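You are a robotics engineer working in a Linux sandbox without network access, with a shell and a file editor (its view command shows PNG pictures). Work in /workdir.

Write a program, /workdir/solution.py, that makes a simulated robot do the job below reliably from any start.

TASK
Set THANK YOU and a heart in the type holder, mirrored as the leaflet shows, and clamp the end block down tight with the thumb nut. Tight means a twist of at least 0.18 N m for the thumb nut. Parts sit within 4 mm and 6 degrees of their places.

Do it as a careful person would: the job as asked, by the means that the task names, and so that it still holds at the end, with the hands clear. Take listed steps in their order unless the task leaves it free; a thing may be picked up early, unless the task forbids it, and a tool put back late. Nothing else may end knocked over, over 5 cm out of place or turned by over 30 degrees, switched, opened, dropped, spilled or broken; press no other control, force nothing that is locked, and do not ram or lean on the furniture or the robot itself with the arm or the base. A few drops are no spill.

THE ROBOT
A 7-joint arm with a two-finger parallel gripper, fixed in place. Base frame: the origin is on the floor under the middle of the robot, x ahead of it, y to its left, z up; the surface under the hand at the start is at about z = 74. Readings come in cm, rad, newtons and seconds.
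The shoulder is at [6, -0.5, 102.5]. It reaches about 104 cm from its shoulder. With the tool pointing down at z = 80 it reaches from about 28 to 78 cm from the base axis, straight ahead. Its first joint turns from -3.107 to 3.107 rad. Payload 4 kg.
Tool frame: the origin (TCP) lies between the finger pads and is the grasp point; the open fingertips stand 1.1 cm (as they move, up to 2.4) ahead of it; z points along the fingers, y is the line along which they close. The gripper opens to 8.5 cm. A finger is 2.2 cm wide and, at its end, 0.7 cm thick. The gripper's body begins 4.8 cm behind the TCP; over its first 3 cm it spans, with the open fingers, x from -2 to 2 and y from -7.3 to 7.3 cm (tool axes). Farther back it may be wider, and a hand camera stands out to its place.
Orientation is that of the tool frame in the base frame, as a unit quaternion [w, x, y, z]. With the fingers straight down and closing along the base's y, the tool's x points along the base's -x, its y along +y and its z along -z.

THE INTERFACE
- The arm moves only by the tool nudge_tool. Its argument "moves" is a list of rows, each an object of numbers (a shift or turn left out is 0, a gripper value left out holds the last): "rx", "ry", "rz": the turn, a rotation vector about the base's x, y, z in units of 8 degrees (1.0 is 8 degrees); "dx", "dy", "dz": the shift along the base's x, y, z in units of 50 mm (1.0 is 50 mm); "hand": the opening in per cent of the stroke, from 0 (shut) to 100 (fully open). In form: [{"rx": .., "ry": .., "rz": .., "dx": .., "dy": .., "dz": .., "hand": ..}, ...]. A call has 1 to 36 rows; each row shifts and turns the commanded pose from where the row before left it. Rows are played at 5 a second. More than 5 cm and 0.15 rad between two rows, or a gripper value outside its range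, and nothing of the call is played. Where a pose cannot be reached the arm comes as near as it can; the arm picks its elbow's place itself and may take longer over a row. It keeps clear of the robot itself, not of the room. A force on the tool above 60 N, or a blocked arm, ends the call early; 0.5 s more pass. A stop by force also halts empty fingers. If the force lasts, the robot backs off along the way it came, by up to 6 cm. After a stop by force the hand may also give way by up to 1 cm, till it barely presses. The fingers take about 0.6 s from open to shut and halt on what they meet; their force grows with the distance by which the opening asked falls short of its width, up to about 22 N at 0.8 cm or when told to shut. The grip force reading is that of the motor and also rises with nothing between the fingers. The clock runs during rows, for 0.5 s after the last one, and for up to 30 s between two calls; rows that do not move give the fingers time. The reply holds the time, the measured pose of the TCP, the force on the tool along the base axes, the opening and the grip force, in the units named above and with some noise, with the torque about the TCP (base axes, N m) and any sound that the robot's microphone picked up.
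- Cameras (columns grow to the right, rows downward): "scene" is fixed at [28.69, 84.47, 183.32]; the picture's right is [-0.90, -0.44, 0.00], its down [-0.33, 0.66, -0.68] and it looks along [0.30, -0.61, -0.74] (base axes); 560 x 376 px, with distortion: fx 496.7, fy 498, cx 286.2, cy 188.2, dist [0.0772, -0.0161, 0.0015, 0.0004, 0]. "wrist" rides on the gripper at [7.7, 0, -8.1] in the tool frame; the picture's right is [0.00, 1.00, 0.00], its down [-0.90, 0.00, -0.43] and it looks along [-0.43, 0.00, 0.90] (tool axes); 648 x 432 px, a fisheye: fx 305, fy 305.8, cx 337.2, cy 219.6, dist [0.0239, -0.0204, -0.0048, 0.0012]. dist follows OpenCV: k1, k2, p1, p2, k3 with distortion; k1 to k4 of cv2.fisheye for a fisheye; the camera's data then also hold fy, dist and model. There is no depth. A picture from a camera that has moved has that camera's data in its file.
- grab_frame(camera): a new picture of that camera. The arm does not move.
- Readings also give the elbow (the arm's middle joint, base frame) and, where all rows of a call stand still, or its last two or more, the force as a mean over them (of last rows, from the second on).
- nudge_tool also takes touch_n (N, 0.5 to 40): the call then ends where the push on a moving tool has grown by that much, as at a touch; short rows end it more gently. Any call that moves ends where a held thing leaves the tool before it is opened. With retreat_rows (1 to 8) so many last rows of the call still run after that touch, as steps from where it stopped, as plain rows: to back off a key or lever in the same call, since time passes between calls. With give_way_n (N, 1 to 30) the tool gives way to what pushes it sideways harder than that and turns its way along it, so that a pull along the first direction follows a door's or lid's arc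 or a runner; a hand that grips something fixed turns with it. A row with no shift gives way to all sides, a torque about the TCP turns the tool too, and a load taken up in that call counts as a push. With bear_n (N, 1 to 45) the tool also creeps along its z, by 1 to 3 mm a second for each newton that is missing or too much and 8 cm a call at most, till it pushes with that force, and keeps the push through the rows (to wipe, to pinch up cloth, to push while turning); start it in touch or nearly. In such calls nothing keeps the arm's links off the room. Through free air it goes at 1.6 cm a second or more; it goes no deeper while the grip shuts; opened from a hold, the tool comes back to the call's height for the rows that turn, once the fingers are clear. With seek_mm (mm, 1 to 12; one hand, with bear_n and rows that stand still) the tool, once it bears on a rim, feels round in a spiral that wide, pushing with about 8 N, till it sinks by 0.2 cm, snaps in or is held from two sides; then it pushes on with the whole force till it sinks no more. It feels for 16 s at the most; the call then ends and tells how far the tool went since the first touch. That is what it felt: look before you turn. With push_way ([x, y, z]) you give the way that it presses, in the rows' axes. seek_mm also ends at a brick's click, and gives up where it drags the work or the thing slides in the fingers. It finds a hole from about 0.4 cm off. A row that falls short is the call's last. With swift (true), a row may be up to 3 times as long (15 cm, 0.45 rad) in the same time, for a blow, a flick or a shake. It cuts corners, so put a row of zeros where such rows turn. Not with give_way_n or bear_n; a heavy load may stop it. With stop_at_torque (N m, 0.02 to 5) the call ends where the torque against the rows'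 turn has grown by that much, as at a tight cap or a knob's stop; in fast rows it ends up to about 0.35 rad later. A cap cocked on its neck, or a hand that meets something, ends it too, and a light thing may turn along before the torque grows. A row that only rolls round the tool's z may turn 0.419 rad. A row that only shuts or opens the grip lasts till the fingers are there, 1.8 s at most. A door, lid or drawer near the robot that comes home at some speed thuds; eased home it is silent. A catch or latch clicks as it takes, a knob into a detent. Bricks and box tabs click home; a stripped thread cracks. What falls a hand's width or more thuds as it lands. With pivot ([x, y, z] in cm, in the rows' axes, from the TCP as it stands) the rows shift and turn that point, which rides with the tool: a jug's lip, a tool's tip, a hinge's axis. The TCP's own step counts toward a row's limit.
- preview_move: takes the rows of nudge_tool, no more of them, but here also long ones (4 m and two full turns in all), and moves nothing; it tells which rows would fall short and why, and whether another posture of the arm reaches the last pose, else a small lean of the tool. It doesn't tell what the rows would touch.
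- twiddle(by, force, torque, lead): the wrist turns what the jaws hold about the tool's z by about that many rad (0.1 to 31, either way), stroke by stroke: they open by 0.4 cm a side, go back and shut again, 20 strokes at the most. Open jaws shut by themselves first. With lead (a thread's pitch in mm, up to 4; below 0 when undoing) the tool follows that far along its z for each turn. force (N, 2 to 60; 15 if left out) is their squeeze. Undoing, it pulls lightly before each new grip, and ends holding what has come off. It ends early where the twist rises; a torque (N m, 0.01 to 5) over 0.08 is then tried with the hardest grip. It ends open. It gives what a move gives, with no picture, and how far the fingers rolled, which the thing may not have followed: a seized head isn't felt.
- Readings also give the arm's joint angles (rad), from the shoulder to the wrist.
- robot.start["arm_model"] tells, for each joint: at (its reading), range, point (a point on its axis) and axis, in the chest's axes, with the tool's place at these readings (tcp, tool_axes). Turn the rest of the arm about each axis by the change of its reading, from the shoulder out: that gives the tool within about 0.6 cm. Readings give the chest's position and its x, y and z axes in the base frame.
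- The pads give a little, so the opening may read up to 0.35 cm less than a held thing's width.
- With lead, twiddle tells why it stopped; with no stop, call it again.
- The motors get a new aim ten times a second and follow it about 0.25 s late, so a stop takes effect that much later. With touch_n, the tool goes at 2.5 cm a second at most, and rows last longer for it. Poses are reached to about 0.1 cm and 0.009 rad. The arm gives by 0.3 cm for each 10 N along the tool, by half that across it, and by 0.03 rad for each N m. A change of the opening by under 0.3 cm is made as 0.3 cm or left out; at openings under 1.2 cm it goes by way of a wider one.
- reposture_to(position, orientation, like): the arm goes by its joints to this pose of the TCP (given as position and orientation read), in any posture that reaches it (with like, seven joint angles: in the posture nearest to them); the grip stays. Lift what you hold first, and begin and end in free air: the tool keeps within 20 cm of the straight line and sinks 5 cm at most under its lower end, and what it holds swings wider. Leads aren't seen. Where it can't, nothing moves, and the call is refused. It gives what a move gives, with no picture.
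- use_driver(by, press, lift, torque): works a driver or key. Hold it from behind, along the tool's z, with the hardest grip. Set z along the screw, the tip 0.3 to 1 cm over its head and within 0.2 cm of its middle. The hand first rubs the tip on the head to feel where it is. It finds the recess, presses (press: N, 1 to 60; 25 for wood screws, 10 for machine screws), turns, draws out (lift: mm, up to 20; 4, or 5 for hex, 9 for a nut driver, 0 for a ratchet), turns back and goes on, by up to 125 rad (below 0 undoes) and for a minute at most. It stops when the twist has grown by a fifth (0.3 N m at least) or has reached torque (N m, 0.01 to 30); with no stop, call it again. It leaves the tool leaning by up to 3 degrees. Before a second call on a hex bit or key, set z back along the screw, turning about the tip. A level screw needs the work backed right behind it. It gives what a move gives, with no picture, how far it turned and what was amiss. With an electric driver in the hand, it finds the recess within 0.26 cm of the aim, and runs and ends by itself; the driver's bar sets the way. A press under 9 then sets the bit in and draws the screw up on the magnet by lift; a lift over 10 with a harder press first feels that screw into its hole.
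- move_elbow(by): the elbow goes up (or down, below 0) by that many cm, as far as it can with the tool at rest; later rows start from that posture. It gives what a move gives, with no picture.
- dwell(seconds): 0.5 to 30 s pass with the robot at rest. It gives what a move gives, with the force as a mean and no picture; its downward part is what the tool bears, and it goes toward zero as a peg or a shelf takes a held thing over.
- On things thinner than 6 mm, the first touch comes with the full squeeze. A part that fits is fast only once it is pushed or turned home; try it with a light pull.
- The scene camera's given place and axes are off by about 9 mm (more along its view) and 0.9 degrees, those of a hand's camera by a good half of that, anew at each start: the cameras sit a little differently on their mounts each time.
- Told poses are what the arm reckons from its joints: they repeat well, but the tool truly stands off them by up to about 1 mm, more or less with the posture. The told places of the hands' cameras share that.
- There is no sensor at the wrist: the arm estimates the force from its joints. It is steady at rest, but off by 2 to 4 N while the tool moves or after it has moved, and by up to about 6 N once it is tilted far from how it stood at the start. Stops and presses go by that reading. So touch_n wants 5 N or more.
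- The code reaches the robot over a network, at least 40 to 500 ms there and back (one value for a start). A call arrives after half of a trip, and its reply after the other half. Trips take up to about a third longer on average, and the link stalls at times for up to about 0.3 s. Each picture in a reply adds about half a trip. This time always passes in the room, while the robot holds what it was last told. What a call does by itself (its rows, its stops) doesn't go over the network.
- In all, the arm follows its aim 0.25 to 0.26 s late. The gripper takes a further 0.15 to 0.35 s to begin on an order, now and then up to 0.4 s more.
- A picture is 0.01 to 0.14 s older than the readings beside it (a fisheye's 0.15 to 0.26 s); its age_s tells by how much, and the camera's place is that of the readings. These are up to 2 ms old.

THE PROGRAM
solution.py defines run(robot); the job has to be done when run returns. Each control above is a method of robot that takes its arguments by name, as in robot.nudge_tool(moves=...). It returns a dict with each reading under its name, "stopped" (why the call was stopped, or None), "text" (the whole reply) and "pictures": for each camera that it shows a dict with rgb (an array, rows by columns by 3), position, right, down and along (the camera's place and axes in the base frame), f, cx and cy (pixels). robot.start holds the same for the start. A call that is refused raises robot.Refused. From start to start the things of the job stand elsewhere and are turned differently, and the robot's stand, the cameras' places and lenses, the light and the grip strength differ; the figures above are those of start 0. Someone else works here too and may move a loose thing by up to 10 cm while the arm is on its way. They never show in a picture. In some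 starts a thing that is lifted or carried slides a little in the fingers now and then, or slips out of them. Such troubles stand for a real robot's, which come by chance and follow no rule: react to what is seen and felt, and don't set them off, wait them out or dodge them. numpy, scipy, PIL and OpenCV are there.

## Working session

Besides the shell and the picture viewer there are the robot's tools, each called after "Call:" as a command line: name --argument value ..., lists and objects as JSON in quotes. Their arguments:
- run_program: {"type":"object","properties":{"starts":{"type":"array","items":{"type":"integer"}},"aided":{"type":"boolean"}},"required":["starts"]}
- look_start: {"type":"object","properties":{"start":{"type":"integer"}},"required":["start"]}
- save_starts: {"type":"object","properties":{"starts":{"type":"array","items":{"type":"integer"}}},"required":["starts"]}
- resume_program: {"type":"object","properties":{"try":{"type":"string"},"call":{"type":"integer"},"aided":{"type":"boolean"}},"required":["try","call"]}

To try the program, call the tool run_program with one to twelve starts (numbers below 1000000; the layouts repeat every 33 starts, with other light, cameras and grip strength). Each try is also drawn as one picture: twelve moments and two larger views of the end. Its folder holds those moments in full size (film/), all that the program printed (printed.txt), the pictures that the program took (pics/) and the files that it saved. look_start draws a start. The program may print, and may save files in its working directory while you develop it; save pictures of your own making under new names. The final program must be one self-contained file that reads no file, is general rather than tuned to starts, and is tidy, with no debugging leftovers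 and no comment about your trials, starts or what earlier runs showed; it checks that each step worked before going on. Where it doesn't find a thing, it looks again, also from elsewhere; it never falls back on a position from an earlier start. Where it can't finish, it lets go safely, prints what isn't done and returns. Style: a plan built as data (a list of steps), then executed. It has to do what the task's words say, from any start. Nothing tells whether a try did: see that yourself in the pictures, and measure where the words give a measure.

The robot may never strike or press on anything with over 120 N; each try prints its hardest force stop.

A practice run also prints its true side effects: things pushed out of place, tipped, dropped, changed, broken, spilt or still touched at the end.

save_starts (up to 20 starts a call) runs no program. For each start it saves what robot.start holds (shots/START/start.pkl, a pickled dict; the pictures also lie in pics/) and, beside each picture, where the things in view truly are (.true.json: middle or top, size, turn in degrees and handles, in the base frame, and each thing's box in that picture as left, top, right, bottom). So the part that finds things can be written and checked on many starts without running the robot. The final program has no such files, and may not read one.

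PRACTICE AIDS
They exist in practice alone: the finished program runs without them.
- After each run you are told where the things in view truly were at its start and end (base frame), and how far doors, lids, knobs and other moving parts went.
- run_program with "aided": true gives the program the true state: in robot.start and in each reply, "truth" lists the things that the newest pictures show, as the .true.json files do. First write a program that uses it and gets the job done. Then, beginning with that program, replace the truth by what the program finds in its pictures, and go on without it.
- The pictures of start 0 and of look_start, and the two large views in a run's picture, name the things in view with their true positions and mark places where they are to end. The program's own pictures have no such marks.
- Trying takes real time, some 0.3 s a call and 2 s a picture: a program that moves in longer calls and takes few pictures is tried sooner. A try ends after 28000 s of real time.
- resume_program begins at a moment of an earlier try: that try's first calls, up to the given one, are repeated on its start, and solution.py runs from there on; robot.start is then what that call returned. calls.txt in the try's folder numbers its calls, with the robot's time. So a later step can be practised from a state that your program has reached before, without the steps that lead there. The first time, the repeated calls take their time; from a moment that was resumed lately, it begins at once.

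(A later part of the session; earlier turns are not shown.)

```bash
cd /workdir && ls && cat build.sh && wc -l src/* && cat src/a_head.py src/b_geo.py
```

```text
__pycache__
build.sh
dev
pics
runs
shots
solution.py
src
start0
#!/bin/bash
cd /workdir; cat src/[a-y]_*.py > /tmp/core.py
if [ "$1" = final ]; then cp /tmp/core.py solution.py; else cat /tmp/core.py dev/tail.py $1 > solution.py; fi
python -m py_compile solution.py && wc -l solution.py
   58 src/a_head.py
  137 src/b_geo.py
  147 src/c_shapes.py
  311 src/d_vision.py
  174 src/e_arm.py
   98 src/f_plan.py
  419 src/g_job.py
 1344 total
"""Sets THANK YOU and a heart in the type holder and clamps the end block with the thumb nut.

All things are found with the wrist camera, by fitting their known shapes to its pictures.
Lengths are in cm and angles in degrees. A frame is a 4x4 matrix. A hand pose is the array
(x, y, z of the fingertips, yaw, roll, tilt); a tilt above 0 brings the camera on top.
"""
import heapq
import itertools
from dataclasses import dataclass

import cv2
import numpy as np
from scipy.optimize import least_squares
from scipy.spatial.transform import Rotation

LINE = ["T", "H", "A", "N", "K", "space", "Y", "O", "U", "heart"]      # from the red stop on
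END, NUT = "end block", "thumb nut"

PLAN = [
    ("find the type case and calibrate the camera", "survey_case", ()),
    ("find the type holder", "survey_holder", ()),
    *[(f"set the {name} block", "place", (name,)) for name in LINE],
    ("check the line of type", "check", (LINE,)),
    ("put the end block over the stud", "place", (END,)),
    ("put the thumb nut on the stud", "place", (NUT,)),
    ("tighten the thumb nut", "tighten", ()),
    ("check the finished holder", "check", (LINE + [END, NUT],)),
]

# The robot.
SHOULDER = np.array([6.0, -0.5, 102.5])
UPPER_ARM, FOREARM, WRIST_TO_TIP, TCP_TO_TIP = 42.1, 31.4, 33.35, 2.4
REACH = (33.0, 72.3)                    # comfortable distances from shoulder to wrist
STROKE = 8.5
CAMERA = np.array([7.7, 0.0, -10.5])    # from the fingertips, in the tool's axes
TABLE_GUESS = 74.0

# The holder's frame lies on the table under the red stop's inner face; the stud is toward -x.
FLOOR, RAIL_TOP, STUD_X, STUD_TOP = 1.2, 2.0, -19.45, 4.0
CASE_FLOOR = 0.5
WIDTHS = {"T": 1.5, "H": 1.8, "A": 2.0, "N": 1.8, "K": 1.7, "space": 1.1, "Y": 1.6, "O": 2.0,
          "U": 1.7, "heart": 2.2, "L": 1.2, "E": 1.3, "V": 1.9}
TYPE_DEPTH, TYPE_HEIGHT, RELIEF, SPACE_HEIGHT, TYPE_GAP = 2.4, 2.0, 0.3, 1.9, 0.012
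GLYPH_RISE = TYPE_HEIGHT / 2 + RELIEF   # over the middle of a block's body
END_SIZE, NUT_RADIUS, NUT_HEIGHT = (3.4, 2.4, 1.6), 1.31, 1.6
HOLE_RADIUS = {END: 0.35, NUT: 0.3}
PITCH, THREAD_TRAVEL = 0.1, 0.6         # the travel is from where the nut meets the thread to its seat
TIGHT, TWIST_AIM = 0.18, 0.32           # N m


class Failed(Exception):
    """A step of the plan can't be finished."""


class Missed(Exception):
    """One attempt at moving a part went wrong; the part has to be found again."""


# ------------------------------------------------------------------------------------ geometry

UP = np.array([0.0, 0.0, 1.0])
DOWN = np.diag([-1.0, 1.0, -1.0])
QUARTER_TURNS = Rotation.create_group("O").as_matrix().round()


def turn(axes, angles):
    return Rotation.from_euler(axes, angles, degrees=True).as_matrix()


def frame(origin=(0, 0, 0), axes=np.eye(3)):
    result = np.eye(4)
    result[:3, :3], result[:3, 3] = axes, origin
    return result


def apply(pose, points):
    return np.asarray(points, float) @ pose[:3, :3].T + pose[:3, 3]


def unit(vectors):
    return vectors / (np.linalg.norm(vectors, axis=-1, keepdims=True) + 1e-9)


def ramp(values, low, high):
    return np.clip((values - low) / (high - low), 0, 1)


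def angle_between(a, b):
    return np.degrees(np.arccos(np.clip((np.trace(a[:3, :3].T @ b[:3, :3]) - 1) / 2, -1, 1)))


def heading(vector):
    return np.degrees(np.arctan2(vector[1], vector[0]))


def lifted(pose, height):
    """A hand pose moved straight up."""
    return pose + np.array([0, 0, height, 0, 0, 0])


def plane_grid(pose, half_x, half_y, step):
    """Points of a frame's xy plane, laid out like a picture taken from above."""
    x, y = np.meshgrid(np.arange(-half_x, half_x + step / 2, step), np.arange(half_y, -half_y - step / 2, -step))
    return apply(pose, np.dstack([x, y, 0 * x]))


class Boxes:
    """A set of oriented boxes."""

    def __init__(self, centres, axes, halves):
        self.centres, self.axes, self.halves = centres, axes, halves

    @classmethod
    def spanning(cls, *spans):
        spans = np.array(spans, float).reshape(-1, 3, 2)
        return cls(spans.mean(2), np.tile(np.eye(3), (len(spans), 1, 1)), np.ptp(spans, axis=2) / 2)

    @classmethod
    def joined(cls, sets):
        return cls(*(np.concatenate([getattr(s, key) for s in sets]) for key in ("centres", "axes", "halves")))

    def at(self, pose):
        return Boxes(apply(pose, self.centres), pose[:3, :3] @ self.axes, self.halves)

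    def corners(self):
        signs = np.array(list(itertools.product((-1, 1), repeat=3)))
        return self.centres[:, None] + np.einsum("bij,bcj->bci", self.axes, self.halves[:, None] * signs)

    def grown(self, margin):
        return Boxes(self.centres, self.axes, self.halves + margin)

    def first_hit(self, starts, ends):
        """For lines from the starts to the ends: the share of the way at which they meet a box, else 1."""
        start = np.einsum("bpi,bij->bpj", np.atleast_2d(starts) - self.centres[:, None], self.axes)
        way = np.einsum("pi,bij->bpj", ends - starts, self.axes) + 1e-9
        near, far = (-self.halves[:, None] - start) / way, (self.halves[:, None] - start) / way
        enter, leave = np.minimum(near, far).max(2), np.maximum(near, far).min(2)
        return np.where((enter < leave) & (leave > 0), enter, 1).min(0, initial=1)

    def heights(self, points):
        """How high the boxes reach over some points."""
        feet = points.reshape(-1, 3) * [1, 1, 0]
        return 200 * (1 - self.first_hit(feet + 200 * UP, feet)).reshape(points.shape[:-1])

    def clearance(self, other, shifts=((0, 0, 0),)):
        """The least gap to the other boxes (below 0 where they overlap), for each shift of these."""
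        mine, theirs = np.broadcast_arrays(self.axes.transpose(0, 2, 1)[:, None], other.axes.transpose(0, 2, 1))
        crossed = np.cross(mine[:, :, :, None], theirs[:, :, None]).reshape(*mine.shape[:2], 9, 3)
        crossed = np.where(np.linalg.norm(crossed, axis=3, keepdims=True) < 1e-3, mine[:, :, :1], crossed)
        lines = unit(np.concatenate([mine, theirs, crossed], 2))
        extent = (np.einsum("abli,ai->abl", abs(np.einsum("ablk,abik->abli", lines, mine)), self.halves)
                  + np.einsum("abli,bi->abl", abs(np.einsum("ablk,abik->abli", lines, theirs)), other.halves))
        apart = np.einsum("ablk,abk->abl", lines, other.centres - self.centres[:, None])
        return (abs(apart[..., None] - lines @ np.transpose(shifts)) - extent[..., None]).max(2).min((0, 1))


def hand_frame(pose):
    return frame(pose[:3], turn("ZXY", pose[3:]) @ DOWN)


def hand_pose(hand):
    """The hand pose of a frame, with the yaw on the side that the last joint can turn through."""
    yaw, roll, tilt = Rotation.from_matrix(hand[:3, :3] @ DOWN).as_euler("ZXY", degrees=True)
    outward = heading(hand[:3, 3] - SHOULDER)
    return np.array([*hand[:3, 3], outward - (outward - yaw) % 360, roll, tilt])


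def gripper_boxes(opening, closing_to=None):
    """The gripper in the hand's frame; with closing_to, the room that the fingers sweep as well."""
    inner, outer = (opening if closing_to is None else closing_to) / 2, opening / 2
    side = [((-1.1, 1.1), (inner, outer + 0.7), (-3.8, 0)),
            ((-1.4, 1.4), (outer, outer + 1.6), (-6.2, -2.2)),
            ((-1.9, 1.9), (outer, min(outer + 4.6, 7.3)), (-10.2, -5.4))]
    other_side = [(x, (-y[1], -y[0]), z) for x, y, z in side]
    return Boxes.spanning(*side, *other_side, ((-2.0, 2.0), (-4, 4), (-10.2, -7.2)))


def hand_boxes(opening, closing_to=None):
    """The gripper with the wrist and the camera behind it."""
    behind = Boxes.spanning(((-4.6, 4.6), (-4.6, 4.6), (-WRIST_TO_TIP, -10.2)), ((4.6, 10), (-2.5, 2.5), (-15, -9.5)))
    return Boxes.joined([gripper_boxes(opening, closing_to), behind])


def within_reach(pose):
    """Whether the arm, elbow up, holds the hand pose with room to spare in its joints."""
    pointing = hand_frame(pose)[:3, 2]
    to_wrist = pose[:3] - WRIST_TO_TIP * pointing - SHOULDER
    distance, way = np.linalg.norm(to_wrist), unit(to_wrist)
    if not REACH[0] < distance < REACH[1] or not 25 < (heading(pose[:3] - SHOULDER) - pose[3]) % 360 < 335:
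        return False
    along = (distance ** 2 + UPPER_ARM ** 2 - FOREARM ** 2) / (2 * distance)
    elbow = along * way + np.sqrt(UPPER_ARM ** 2 - along ** 2) * unit(UP - way[2] * way)
    return -0.38 < unit(to_wrist - elbow) @ pointing < 0.92
```

```bash
cd /workdir && cat src/e_arm.py
```

```text
# ----------------------------------------------------------------------------------------- arm

class Arm:
    """Moves the hand through hand poses, and keeps the pose that it was last told."""

    def __init__(self, robot):
        self.robot, self.reading = robot, robot.start
        self.pose = hand_pose(self.frame)
        self.gripped = None     # the width of what it holds

    @property
    def frame(self):
        axes = Rotation.from_quat(np.roll(self.reading["orientation"], -1)).as_matrix()
        return frame(self.reading["position"] + TCP_TO_TIP * axes[:, 2], axes)

    @property
    def opening(self):
        return self.reading["width"]

    def rows(self, path, step, spin):
        """Rows of at most step cm and spin degrees through the hand poses of a path."""
        poses = [self.pose]
        for pose in path:
            change = pose - poses[-1]
            count = max(1, int(np.ceil(max(np.linalg.norm(change[:3]) / step, abs(change[3:]).sum() / spin))))
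            poses.extend(np.linspace(poses[-1], pose, count + 1)[1:])
        tools = [hand_frame(pose) @ frame(-TCP_TO_TIP * UP) for pose in poses]
        rows = []
        for before, after in zip(tools, tools[1:]):
            turned = Rotation.from_matrix(after[:3, :3] @ before[:3, :3].T).as_rotvec(degrees=True)
            values = np.r_[(after - before)[:3, 3] / 5, turned / 8]
            rows.append(dict(zip(("dx", "dy", "dz", "rx", "ry", "rz"), values.tolist())))
        return rows

    def play(self, rows, **options):
        """Plays rows till one is stopped; says whether all were played. Notices a lost part."""
        for first in range(0, len(rows), 36):
            self.reading = self.robot.nudge_tool(moves=rows[first:first + 36], **options)
            if self.reading["stopped"]:
                self.pose = hand_pose(self.frame)
                break
        if self.gripped and self.opening < self.gripped - 0.4:
            self.gripped = None
            raise Missed("it left the fingers")
        return not self.reading["stopped"]

    def feel(self, path, step, spin=8.0, rest=0, **options):
        """Follows a path that may end early, as at a touch; says whether it went all the way."""
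        rows = self.rows(path, step, spin) + [{"dx": 0.0}] * rest
        self.pose = np.array(path[-1], float)
        return self.play(rows, **options)

    def move(self, path, step=3.5, **options):
        if not self.feel(path, step, **options):
            raise Missed(self.reading["stopped"])

    def move_exactly(self, pose, step):
        """Goes to a pose and makes up for what the arm misses it by."""
        self.move([pose], step, rest=1)
        miss = self.frame[:2, 3] - pose[:2]
        if np.linalg.norm(miss) > 0.03:
            self.move([pose - np.r_[miss.clip(-0.15, 0.15), 0, 0, 0, 0]], step)

    def lower(self, height):
        """Brings the fingertips slowly down to a height, or to a touch."""
        self.feel([lifted(self.pose, height - self.pose[2])], 0.12, touch_n=6)

    def slide(self, place, way):
        """Moves the fingertips slowly along a way till they are abreast of a place, or to a touch."""
        for _ in range(3):
            rest = (place - self.frame[:3, 3]) @ way
            if abs(rest) < 0.05 or not self.feel([self.pose + np.r_[rest * way, 0, 0, 0]], 0.08, touch_n=7):
                break

    def can_follow(self, path):
        rows = self.rows(path, 25, 25)
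        try:
            return "would fall short" not in self.robot.preview_move(moves=rows[:36])["text"]
        except self.robot.Refused:
            return False

    def open(self, width):
        self.gripped = None
        if abs(self.opening - width) > 0.25:
            self.play([{"hand": min(100.0, 100 * width / STROKE)}])

    def grip(self, width):
        """Shuts the fingers; says whether they met something of that width."""
        self.play([{"hand": 0.0}])
        if abs(self.opening - width) < 0.35:
            self.gripped = self.opening
        return self.gripped is not None

    def go_home(self):
        """Takes the posture that all the work starts from: elbow up, hand down, last joint mid-range."""
        home = np.array([54, 8, TABLE_GUESS + 22, -90, 0, 0], float)
        tool = hand_frame(home) @ frame(-TCP_TO_TIP * UP)
        try:
            self.reading = self.robot.reposture_to(
                position=tool[:3, 3].tolist(), like=[0.1, 0.6, 0, 1.3, 0, 1.3, 1.57],
                orientation=np.roll(Rotation.from_matrix(tool[:3, :3]).as_quat(), 1).tolist())
            self.pose = hand_pose(self.frame)
        except self.robot.Refused:
            self.move([np.r_[self.pose[:2], home[2], self.pose[3:]], home])


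class Turner:
    """Turns the thumb nut, with the fingertips passing over a point of the stud's axis.

    Angles count from the middle of a stroke. Where the stud is far off, the hand leans and the strokes are short.
    """
    OPEN = 2 * NUT_RADIUS + 1.0

    def __init__(self, arm, point):
        self.arm, self.point, self.turned, self.idle = arm, point, 0.0, []
        for self.lean, self.half in itertools.product(range(0, 41, 2), (75, 45, 30)):
            if all(within_reach(self.pose_at(angle)) for angle in (-self.half, 0, self.half)):
                return
        raise Failed("the stud is out of reach")

    def pose_at(self, angle):
        """A leaning hand takes the nut near the low corners of its pads."""
        pose = np.r_[self.point, heading(self.point - SHOULDER) - 180 + angle, 0, self.lean]
        pose[:2] += hand_frame(pose)[:2, 0] * min(self.lean / 25, 0.5)
        return lifted(pose, 1.1 * np.sin(np.radians(self.lean)))

    @property
    def angle(self):
        return self.arm.pose[3] - self.pose_at(0)[3]

    def swing(self, end, **options):
        """Turns the hand to an angle; says whether it got there with what it held."""
        start, holding = self.angle, self.arm.gripped
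        angles = np.linspace(start, end, 2 + int(abs(end - start) / 7.5))[1:]
        try:
            return self.arm.feel([self.pose_at(angle) for angle in angles], 1.0, **options)
        except Missed:
            return False
        finally:
            self.turned += max(start - self.angle, 3) if holding else 0

    def grip_at(self, angle):
        self.swing(angle)
        if not self.arm.grip(2 * NUT_RADIUS):
            raise Failed("the thumb nut isn't on the stud")

    def stroke(self):
        """One stroke; says whether the nut ran freely."""
        self.grip_at(self.half)
        free = self.swing(-self.half, stop_at_torque=TWIST_AIM - 0.05)
        self.arm.open(self.OPEN)
        return free

    def strain(self):
        """Turns the nut in short steps till it takes the twist aimed at, and gives the twist after each step.

        Torque readings scatter and have an offset, so the same steps with open fingers serve as their zero.
        """
        steps, twists = np.arange(15, -19, -3), []
        if not self.idle:
            self.swing(18)
            for angle in steps:
                self.swing(angle)
                self.idle.append(self.arm.reading["wrist_torque"][2])
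        self.grip_at(18)
        for angle in steps:
            held = self.swing(angle)
            twists.append((self.arm.reading["wrist_torque"][2] - np.mean(self.idle)) * held)
            if not held or (len(twists) >= 4 and not 0.08 < np.mean(twists[-4:]) < TWIST_AIM):
                break
        self.arm.open(self.OPEN)
        return [0.0] * (4 - len(twists)) + twists
```

```bash
cd /workdir && cat src/f_plan.py
```

```text
# -------------------------------------------------------------------------------- grasp planning

TILTS = np.arange(-30, 61, 7.5)
OFFSETS = np.array([(along, 0, deep) for along in np.arange(-1.0, 1.01, 0.1) for deep in np.arange(-0.5, 1.11, 0.1)])
FINGER_PLAY = 1.2       # how much wider than a part the fingers open


@dataclass
class Transfer:
    """One way to move a part: how it sits in the hand, and the pose it is to be put down in."""
    hold: np.ndarray
    width: float
    target: np.ndarray
    into_holder: bool


def grip_lines(part):
    """The directions that the fingers can close along, each with the part's width there and a cost."""
    axes = part.pose[:3, :3]
    if part.name != NUT:
        lines = [(sign * axes[:, i], 2 * part.solid.halves[0, i], 3.0 * (i == 2)) for i in range(3) for sign in (1, -1)]
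    elif abs(axes[2, 2]) > 0.99:
        lines = [(axes @ (x, y, 0), 2 * NUT_RADIUS, 0) for x, y in oval(1, 1, count=12)]
    else:
        lines = [(sign * unit(np.cross(axes[:, 2], UP)), 2 * NUT_RADIUS, 0) for sign in (1, -1)]
    return [line for line in lines if abs(line[0][2]) < 0.75]


def pad_cover(part, hand):
    """For each offset of the fingertips from the part's middle: the share of the part between the pads."""
    shares = np.linspace(-0.9, 0.9, 7)
    points = np.array(list(itertools.product(shares, repeat=3))) * part.size / 2
    if part.name == NUT:
        points = np.linspace(-0.5, 0.5, 25)[:, None] * NUT_HEIGHT * UP
    x, _, z = (points @ part.pose[:3, :3].T @ hand[:3, :3]).T
    return (ramp(abs(x - OFFSETS[:, :1]), 1.2, 0.9) * ramp(z - OFFSETS[:, 2:], 0.15, -0.15)).mean(1)


def resting(part, axes, spot):
    """The part's pose with these axes, standing on a spot."""
    return frame(spot - UP * part.solid.at(frame(axes=axes)).corners()[..., 2].min(), axes)


def ways_to_put(part, hold, goal, spot):
    """(cost, part's pose, into the holder) for a part that sits so in the hand.

    It can go straight to its goal, or onto a free spot of the table, as upright as may be, for a new grip.
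    """
    for symmetry in part.symmetries:
        target = goal @ frame(axes=symmetry)
        hand = target[:3, :3] @ hold[:3, :3].T
        if abs(hand[2, 1]) < 0.05 and hand[2, 2] < -0.7:
            yield 0.6 * (1 + hand[:, 0] @ goal[:3, 0]), target, True
    outward = unit((spot - SHOULDER) * [1, 1, 0])
    for up in np.vstack([np.eye(3), -np.eye(3)]):
        x, y, z = hold[:3, :3] @ up
        flips = 1 - (up[2] if part.name in GLYPHS else abs(up[2]))
        if abs(y) > 0.05 or (part.name == NUT and flips) or not TILTS[0] - 4 < heading((-z, x)) < TILTS[-1] + 4:
            continue
        for turned in range(60, 301, 30):
            axes = turn("ZY", [heading(outward) - turned, heading((-z, x))]) @ DOWN @ hold[:3, :3]
            yield 14 + 6 * flips + 2 * max(0, axes[:, 2] @ outward), resting(part, axes, spot), False


def transfers(part, goal, spot, scene, overhang):
    """Yields the ways to move a part toward its goal, the best first."""
    def fit_fingers(hands, width):
        sweep = hand_boxes(width + FINGER_PLAY, width - 0.3)
        room = np.min([sweep.at(hand).clearance(scene, OFFSETS @ hand[:3, :3].T) for hand in hands], axis=0)
        cover = pad_cover(part, hands[0])
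        costs = 3 * (1 - cover) + 0.5 * abs(OFFSETS[:, 0]) + 20 * (0.3 - cover).clip(0) + 40 * (0.15 - room).clip(0)
        return costs.min(), frame(OFFSETS[costs.argmin()])

    queue, order = [], itertools.count()
    for line, width, line_cost in grip_lines(part):
        for tilt in TILTS:
            angles = heading(line) - 90, np.degrees(np.arcsin(line[2])), tilt
            pick = hand_frame(np.r_[part.boxes().centres[0], angles])
            if not within_reach(hand_pose(pick)):
                continue
            hold = np.linalg.inv(pick) @ part.pose
            pick_cost = line_cost + 0.03 * (abs(tilt) + abs(angles[1])) + overhang(pick)
            for cost, target, into_holder in ways_to_put(part, hold, goal, spot):
                poses = hand_pose(pick), hand_pose(target @ np.linalg.inv(hold))
                if within_reach(poses[1]):
                    cost += pick_cost + 0.03 * abs(poses[1][5]) + 0.004 * abs(poses[1][3] - poses[0][3])
                    heapq.heappush(queue, (cost, next(order), False, Transfer(hold, width, target, into_holder)))
    while queue and queue[0][0] < 48:
        cost, _, fitted, transfer = heapq.heappop(queue)
        if fitted:
            yield transfer
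            continue
        hands = [pose @ np.linalg.inv(transfer.hold) for pose in (part.pose, transfer.target)]
        extra, offset = fit_fingers(hands, transfer.width)
        transfer.hold = np.linalg.inv(offset) @ transfer.hold
        heapq.heappush(queue, (cost + extra + overhang(hands[1]), next(order), True, transfer))
```

```bash
cd /workdir && cat src/g_job.py
```

```text
# ----------------------------------------------------------------------------------------- job

class Job:
    """What is known of the table, and the steps of the plan."""

    def __init__(self, robot):
        self.arm = Arm(robot)
        self.mount, self.tint, self.table = np.zeros(6), None, TABLE_GUESS
        self.holder, self.case = make_holder(), make_case()
        self.parts = {name: make_part(name) for name in (*WIDTHS, END, NUT)}
        self.overview = []
        self.carried = None     # the part in the hand and how it sits there

    # What stands where.

    def others(self, part):
        return [other for other in self.parts.values() if other is not part and other.pose is not None]

    def scene(self, without=None, table_margin=0.0):
        table = Boxes.spanning(((-100, 200), (-200, 200), (0, self.table + table_margin)))
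        things = [self.holder, self.case, *self.others(without)]
        return Boxes.joined([table] + [thing.boxes() for thing in things
                                       if thing.pose is not None and thing is not without])

    def goal(self, part):
        if part.name in LINE:
            before = sum(WIDTHS[name] + TYPE_GAP for name in LINE[:LINE.index(part.name)])
            x, foot = -before - TYPE_GAP - part.size[0] / 2, FLOOR
        else:
            x, foot = STUD_X, FLOOR + (END_SIZE[2] + THREAD_TRAVEL) * (part.name == NUT)
        return self.holder.pose @ frame([x, 0, foot + part.size[2] / 2])

    def in_place(self, part, tolerance=0.2):
        if part.pose is None:
            return False
        error = np.linalg.inv(self.goal(part)) @ part.pose
        x, y, z = error[:3, 3]
        if part.name == NUT:
            return np.hypot(x, y) < 0.3 and -THREAD_TRAVEL - 0.3 < z < 0.3 and abs(error[2, 2]) > 0.99
        return (np.hypot(x, y) < tolerance and abs(z) < 0.3
                and min(angle_between(error, symmetry) for symmetry in part.symmetries) < 5)

    def overhang(self, hand):
        """How far the hand would reach past the things, to where the leaflet leans back behind them."""
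        things = [thing for thing in (self.holder, self.case, *self.parts.values()) if thing.pose is not None
                  and (thing is self.holder or abs(thing.centre[1] - hand[1, 3]) < 14)]
        corners = hand_boxes(4.0).at(hand).corners()
        limit = max([60] + [thing.centre[0] for thing in things]) + 6.5 + 0.5 * (corners[..., 2] - self.table)
        return max(0, (corners[..., 0] - limit).max())

    def free_spot(self, part):
        """A clear place on the table, on the robot's side of the holder."""
        spots = apply(self.holder.pose, [(x, y, 0) for x in range(-24, 1, 3) for y in (-10, -13, -16, -19)])
        things = self.scene(part)
        things = Boxes(things.centres[1:], things.axes[1:], things.halves[1:])
        room = part.solid.at(frame(UP)).clearance(things, spots)
        return spots[np.argmax(room.clip(0, 9) - 0.2 * abs(np.linalg.norm(spots[:, :2] - SHOULDER[:2], axis=1) - 52))]

    # Getting about and looking.

    def cruise(self, end, step=3.5):
        """Goes up, and across to over a hand pose, just high enough to clear everything on the way."""
        start, boxes, part, margin = self.arm.pose, hand_boxes(self.arm.opening), None, 1.5
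        if self.carried:
            (part, hold), margin = self.carried, 0.7
            boxes = Boxes.joined([boxes, part.solid.at(hold)])
        scene, heights = self.scene(part), self.table + np.arange(0, 16, 0.2)
        height = end[2]
        for pose in np.linspace(start, end, 2 + int(max(abs(end - start)[:2].sum(), abs(end - start)[3:].sum() / 8))):
            room = boxes.at(hand_frame(pose * [1, 1, 0, 1, 1, 1])).clearance(scene, heights[:, None] * UP)
            height = max(height, heights[room < margin].max(initial=0) + 0.2)
        path = [lifted(start, max(0, height - start[2])), lifted(end, height - end[2])]
        self.arm.move(path, step, rest=1)

    def look(self):
        picture = self.arm.robot.grab_frame(camera="wrist")["pictures"]["wrist"]
        if self.tint is None:
            self.tint = table_tint(picture["rgb"])
        return View(picture, self.mount, self.tint, gripper_boxes(self.arm.opening).at(self.arm.frame))

    def look_at(self, target, turned, tilt=0, distance=19, slant=12):
        """A view of a point, with the hand's yaw that far round from outward, or from as near to that as it gets."""
        outward = unit((target - SHOULDER) * [1, 1, 0])
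        sight = CAMERA + turn("y", -slant) @ UP * distance
        for pull, lean in sorted(itertools.product(range(30), (0, 10, -10, 20, 30, 40, 50)),
                                 key=lambda option: option[0] + 0.12 * abs(option[1])):
            pose = np.r_[target - pull * outward, heading(outward) - turned, 0, tilt + lean]
            pose[:3] -= hand_frame(pose)[:3, :3] @ sight
            pose[2] = max(pose[2], self.table + 6.5)
            if within_reach(pose) and not self.overhang(hand_frame(pose)):
                self.cruise(pose)
                break
        return self.look()

    def sweep(self, again=False):
        """Views of the whole table; when asked again, from other places."""
        views = []
        self.arm.open(STROKE)
        for y in (46, 30, 14, -2, -18) if again else (40, 24, 8, -8, -24):
            self.cruise(np.array([49, y, self.table + 19, -260, 0, 0] if again else [54, y, self.table + 22, -90, 0, 0]))
            views.append(self.look())
        return views

    def table_grid(self, height, step):
        return plane_grid(frame([64, 12, self.table + height]), 30, 50, step)

    # Finding things.

    def survey_case(self):
        self.arm.go_home()
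        self.look()
        for again in (False, True):
            self.overview += self.sweep(again)
            for patch in patches(self.overview, WOOD, self.table_grid(0.7, 0.25), 0.25, (25, 13.5))[:3]:
                if self.calibrate(frame([*patch[:2, 3], self.table], patch[:3, :3])):
                    return
        raise Failed("the type case with its letters wasn't found")

    def calibrate(self, case):
        """Reads the glyphs in the case from all round, which gives the camera's mount and the table's height too."""
        face = CASE_FLOOR + TYPE_HEIGHT + RELIEF
        self.case.pose = case
        self.arm.open(STROKE)
        views = [self.look_at(apply(case, [x, 0, face]), *viewpoint) for x, *viewpoint in (
            (5, 70, 0, 23), (0, 110, 25, 19), (-4, 150, 0, 17), (4, 190, 0, 23), (0, 230, -20, 21), (-5, 290, 0, 19),
            (3, 260, 25, 23))]
        tops = [case @ frame(face * UP, turn("z", spin)) for spin in (0, 180)]
        readings = [[read_type(view, top) for view in views] for top in tops]
        way = np.argmax([sum(score - 0.75 for found in way for _, score in found.values()) for way in readings])
        sightings = []
        for name in GLYPHS:
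            seen = [(view, found[name][0]) for view, found in zip(views, readings[way]) if name in found]
            middle = np.median([place for _, place in seen] or [np.zeros(3)], axis=0)
            seen = [(view, name, view.project(place), middle) for view, place in seen
                    if np.linalg.norm(place - middle) < 2.2]
            sightings += seen if len(seen) >= 3 else []
        if len(sightings) < 35:
            self.case.pose = None
            return False
        mount, height, places, _ = adjust_mount(sightings, self.mount, self.table + face)
        for _ in range(2):
            for view in self.overview:
                view.remount(mount)
            sightings = []
            for (name, place), view in itertools.product(places.items(), views + self.overview):
                start = frame([*place, height], tops[way][:3, :3]) @ frame(-GLYPH_RISE * UP)
                if unit(view.eye - start[:3, 3])[2] > 0.6:
                    pose, support = fit_edges(self.parts[name], start, [view], self.scene(), [0.3, 0.3, 0, 0, 0, 4])
                    glyph = apply(pose, GLYPH_RISE * UP)
                    sightings += [(view, name, view.project(glyph), glyph)] * bool(support > 0.55)
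            if len(sightings) < 35:
                self.case.pose = None
                return False
            mount, height, places, misfit = adjust_mount(sightings, mount, self.table + face)
        self.mount, self.table = mount, height - face
        for view in views + self.overview:
            view.remount(mount)
        self.case.pose = frame([*case[:2, 3], self.table], tops[way][:3, :3])
        self.read_case(views)
        return misfit < 0.6

    def read_case(self, views):
        """Finds the case, and the blocks that stand in it, in views from nearby."""
        grid = plane_grid(frame(self.case.centre + 0.9 * UP), 28, 28, 0.15)
        for patch in patches(views, WOOD, grid, 0.15, (25, 13.5))[:1]:
            spin = 0 if patch[:3, 0] @ self.case.pose[:3, 0] > 0 else 180
            self.case.pose = frame([*patch[:2, 3], self.table], patch[:3, :3] @ turn("z", spin))
        top = self.case.pose @ frame((CASE_FLOOR + TYPE_HEIGHT + RELIEF) * UP)
        readings = [item for view in views for item in read_type(view, top).items()]
        blocks = [part for part in self.parts.values() if part.name in WIDTHS
                  and not (part.name in LINE and self.holder.pose is not None and self.in_place(part, 0.4))]
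        for part in blocks:
            part.pose = None
        for name, (place, _) in sorted(readings, key=lambda item: -item[1][1]):
            part = self.parts[name]
            if part in blocks and part.pose is None:
                part.pose = frame(place - GLYPH_RISE * UP, top[:3, :3])
                if not self.track(part, views):
                    part.pose = None
        if self.parts["space"].pose is None:
            self.spot(self.parts["space"], views, plane_grid(self.case.pose @ frame(1.5 * UP), 13, 8, 0.3))

    def survey_holder(self):
        for again in (False, True):
            if again:
                self.overview += self.sweep(again)
            for stop in patches(self.overview, RED, self.table_grid(2.3, 0.15), 0.15, (1.6, 4.4))[:3]:
                yaw = channel_yaw(self.overview, stop[:3, 3] - 0.5 * UP)
                self.holder.pose = frame([*stop[:2, 3], self.table], turn("z", yaw)) @ frame([-0.7, 0, 0])
                self.arm.open(STROKE)
                views = [self.look_at(apply(self.holder.pose, [x, 0, RAIL_TOP]), turned, distance=17)
                         for x, turned in ((0, 220), (-2, 100), (-10, 110), (-19, 120), (-19, 200))]
                self.holder.pose, support = fit_edges(self.holder, self.holder.pose, views, self.scene(self.holder),
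                                                      [0.3, 0.3, 0, 0, 0, 1])
                if support > 0.5:
                    for name in (END, NUT):
                        self.spot(self.parts[name], self.overview + views, self.table_grid(0.8, 0.3))
                    return
                self.holder.pose = None
        raise Failed("the type holder wasn't found")

    def track(self, part, views):
        """Corrects a part's pose by a little; says whether the views show it there."""
        flat = abs(part.pose[2, :3]).max() > 0.9995
        spread = [0.3, 0.3, 0, 0, 0, 5] if flat else [0.1, 0.1, 0.1, 2, 2, 2]
        scene = self.scene(part)
        pose, support = fit_edges(part, part.pose, views, scene, spread)
        likeness = Evidence(part, views, [], scene).likeness(pose[None])[0] if support else 0
        seen = support > 0.55 and support + max(likeness, -0.1) > 0.7
        if seen:
            part.pose = pose
        return seen

    def spot(self, part, views, grid):
        """Searches the views for a part, however it lies, over a grid; says whether it is there."""
        evidence = Evidence(part, views, self.others(part), self.scene(part))
        spots = evidence.spots(grid, 0.3, 3) + evidence.spots(grid + 2.5 * UP, 0.3, 1)
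        score, pose = max(map(evidence.best_pose, spots), key=lambda result: result[0], default=(0, None))
        if score > 1.05:
            part.pose = pose
        return score > 1.05

    def search(self, part, place):
        """Looks for a part from all round a place, and once more from nearer if it lies aside."""
        self.arm.open(STROKE)
        for _ in range(2):
            place = np.array([*place[:2], self.table + 1.5])
            rounds = (60, 135, 215, 295) if self.arm.pose[3] > heading(place - SHOULDER) - 180 else (295, 215, 135, 60)
            views = [self.look_at(place, turned, distance=20, slant=27) for turned in rounds]
            nearby = [other for other in self.others(part) if np.linalg.norm(other.centre - place) < 10]
            gone = [other for other in nearby if not self.track(other, views) and other.name in GLYPHS]
            if len(gone) >= max(2, 0.6 * len(nearby)) and np.linalg.norm(place - self.case.centre) < 15:
                self.read_case(views)
            if not self.spot(part, views, plane_grid(frame(place - 0.5 * UP), 14, 14, 0.3)):
                return False
            if np.linalg.norm((part.centre - place)[:2]) < 4:
                break
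            place = part.centre
        return True

    def find(self, part):
        """Looks for a part where it was last, then over the whole table."""
        if part.pose is not None and self.search(part, part.centre):
            return
        for again in (False, True):
            evidence = Evidence(part, self.sweep(again), self.others(part), self.scene(part))
            if any(self.search(part, spot) for spot in evidence.spots(self.table_grid(1.0, 0.3), 0.3, 4)):
                return
        raise Failed(f"the {part.name} wasn't found")

    # Moving parts.

    def place(self, name):
        """Brings a part to its place in the holder, by as many grips as it takes."""
        part, lost, misses = self.parts[name], self.parts[name].pose is None, 0
        for _ in range(12):
            try:
                if lost:
                    self.find(part)
                    lost = False
                if self.in_place(part):
                    return
                transfer = self.choose(part, misses)
                if self.pick(part, transfer):
                    self.put(part, transfer)
                    lost = not self.track(part, [self.look()])
            except Missed:
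                self.let_go()
                lost, misses = True, misses + 1
                if misses % 3 == 0:
                    self.arm.go_home()
        raise Failed(f"the {name} wouldn't go to its place")

    def choose(self, part, misses):
        """The best way to move a part that the arm can follow; after repeated misses, another one."""
        ways = transfers(part, self.goal(part), self.free_spot(part), self.scene(part, 0.2), self.overhang)
        usable = []
        for transfer in itertools.islice(ways, 40):
            pick, put = (hand_pose(pose @ np.linalg.inv(transfer.hold)) for pose in (part.pose, transfer.target))
            if self.arm.can_follow([lifted(pick, 4), pick, lifted(pick, 4), lifted(put, 4), put]):
                usable.append(transfer)
                if len(usable) >= misses:
                    break
        if not usable:
            raise Missed(f"no way to grip the {part.name}")
        return usable[-1]

    def pick(self, part, transfer):
        """Grips a part, after a last look at it. Gives False if it has shifted, so that the grip needs new thought."""
        def grip_pose(back=0.0):
            pose = hand_pose(part.pose @ np.linalg.inv(transfer.hold))
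            return pose + np.r_[turn("ZX", pose[3:5]) @ UP * back, 0, 0, 0]

        expected = part.centre.copy()
        self.arm.open(transfer.width + FINGER_PLAY)
        self.cruise(grip_pose(4.0))
        if not self.track(part, [self.look()]):
            raise Missed(f"the {part.name} isn't where it was")
        if np.linalg.norm(part.centre - expected) > 0.5:
            return False
        self.arm.move([grip_pose(3.0), grip_pose()], 0.45, touch_n=8)
        if not self.arm.grip(transfer.width):
            raise Missed(f"the fingers didn't meet the {part.name}")
        self.carried = part, transfer.hold
        self.check_hold(self.look(), [0.15, 0.05, 0.08, 0, 0.5, 0], (0,))
        return True

    def check_hold(self, view, spread, slides):
        """Measures how the carried part sits between the fingers, where it may have slid."""
        part, hold = self.carried
        level = turn("z", self.arm.pose[3])
        fits = [fit_edges(part, frame(-slide * UP) @ self.arm.frame @ hold, [view], self.scene(part), spread, level,
                          (4, 3, 2, 2)) for slide in slides]
        pose, support = fits[np.argmax([support - 0.1 * slide for (_, support), slide in zip(fits, slides)])]
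        if support > 0.45:
            self.carried = part, np.linalg.inv(self.arm.frame) @ pose

    def put(self, part, transfer):
        """Carries the held part to its target, lowers it by feel, and lets go."""
        def hand_at(shift):
            target = self.holder.pose @ frame(shift) @ local
            return hand_pose(target @ np.linalg.inv(self.carried[1]))

        local = np.linalg.inv(self.holder.pose) @ transfer.target
        typeset = transfer.into_holder and part.name in LINE
        depth = (RAIL_TOP if typeset else STUD_TOP) - (local[2, 3] - part.size[2] / 2) if transfer.into_holder else 0.6
        aims = [(-0.35, 0), (-0.4, 0.1), (-0.4, -0.1), (-0.6, 0), (-0.5, 0.2), (-0.5, -0.2)] if typeset else (
            [(0, 0)] + oval(0.09, 0.09, count=6) + oval(0.18, 0.18, count=8))
        for x, y in aims:
            self.cruise(hand_at([x, y, depth + 0.5]), 1.3)
            view = self.look()
            self.check_hold(view, [0.06, 0.06, 0.3, 0, 2.5, 0], (0, 0.3, 0.6))
            if transfer.into_holder:
                self.refit_holder(view, part)
            seat = hand_at([x, y, 0])
            self.arm.move_exactly(lifted(seat, max(self.arm.pose[2] - seat[2] - 0.3, depth + 0.3)), 0.5)
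            self.arm.lower(seat[2] + (0.2 if typeset else -0.1))
            if self.arm.frame[2, 3] - seat[2] < min(0.65 * depth, 1.0) or not transfer.into_holder:
                break
        else:
            raise Missed(f"the {part.name} doesn't go in")
        if typeset:
            self.arm.slide(hand_at([0, y, 0])[:3], self.holder.pose[:3, 0])
            self.arm.lower(seat[2] - 0.1)
        self.release(self.holder.pose @ local, transfer.width)

    def refit_holder(self, view, carried):
        """Takes out the arm's small error in this posture, by the holder as it looks from here."""
        blockers = Boxes.joined([self.scene(self.holder), carried.solid.at(self.arm.frame @ self.carried[1])])
        pose, support = fit_edges(self.holder, self.holder.pose, [view], blockers, [0.03, 0.05, 0, 0, 0, 0.02],
                                  self.holder.pose[:3, :3], (3, 3, 2))
        if support > 0.5:
            self.holder.pose = pose

    def release(self, pose, width):
        self.carried[0].pose, self.carried = pose, None
        self.arm.open(width + FINGER_PLAY)
        self.arm.move([lifted(self.arm.pose, 4.5)], 1.0, rest=1)

    def let_go(self):
        """Leaves the hand empty and clear: a part still in it is set down on the table."""
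        try:
            if self.carried and self.arm.gripped:
                part, hold = self.carried
                pose = resting(part, (self.arm.frame @ hold)[:3, :3], self.free_spot(part))
                down = hand_pose(pose @ np.linalg.inv(hold))
                self.cruise(lifted(down, 1.5), 1.3)
                self.arm.feel([lifted(down, -0.3)], 0.15, touch_n=6)
                return self.release(pose, self.arm.opening)
        except Missed:
            pass
        if self.carried:
            part, hold = self.carried
            part.pose, self.carried = self.arm.frame @ hold, None
        self.arm.open(self.arm.opening + 0.6 if self.arm.opening > 0.5 else 0)
        self.arm.feel([lifted(self.arm.pose, max(0.5, self.table + 8 - self.arm.pose[2]))], 1.0)

    def check(self, names):
        """Looks along the holder at the parts that are set. Till the end block is on, it mends what is amiss."""
        self.arm.open(STROKE)
        views = [self.look_at(apply(self.holder.pose, [x, 0, 3]), 120, distance=17, slant=20) for x in (-4, -11, -18)]
        parts = [self.parts[name] for name in names]
        amiss = [part for part in parts if not (self.track(part, views) and self.in_place(part, 0.3))]
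        if amiss and END in names:
            raise Failed("not seen in place: " + ", ".join(part.name for part in amiss))
        for part in amiss:
            self.find(part)
            self.place(part.name)

    def tighten(self):
        """Runs the nut down stroke by stroke, and on in short steps till it takes the twist aimed at."""
        turner = Turner(self.arm, apply(self.holder.pose, [STUD_X, 0, FLOOR + TYPE_HEIGHT + RELIEF + 0.15]))
        self.arm.open(Turner.OPEN)
        self.cruise(lifted(turner.pose_at(turner.half), 2.5))
        self.arm.move([turner.pose_at(turner.half)], 0.4, touch_n=8)
        tight, slips = False, 0
        while not tight and turner.turned < 3 * 360 * THREAD_TRAVEL / PITCH:
            if turner.stroke() and turner.turned < 360 * (THREAD_TRAVEL / PITCH + 0.5):
                continue
            twists = turner.strain()
            slips += np.mean(twists) > TIGHT
            tight = np.mean(twists[-4:]) > TWIST_AIM or slips >= 5
        self.arm.move([lifted(self.arm.pose, 4.5)], 1.0)
        self.parts[NUT].pose = self.goal(self.parts[NUT]) @ frame(-THREAD_TRAVEL * UP)
        if not tight:
            raise Failed("the thumb nut didn't come tight")


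def run(robot):
    job = Job(robot)
    for number, (_, step, arguments) in enumerate(PLAN):
        try:
            getattr(job, step)(*arguments)
        except (Failed, Missed, robot.Refused) as trouble:
            print(f"Stopped: {trouble}.\nNot done:", "; ".join(title for title, _, _ in PLAN[number:]))
            job.let_go()
            return
    job.arm.feel([lifted(job.arm.pose, 4)], 2.0)
    print("The line is set and the thumb nut is tight.")
```

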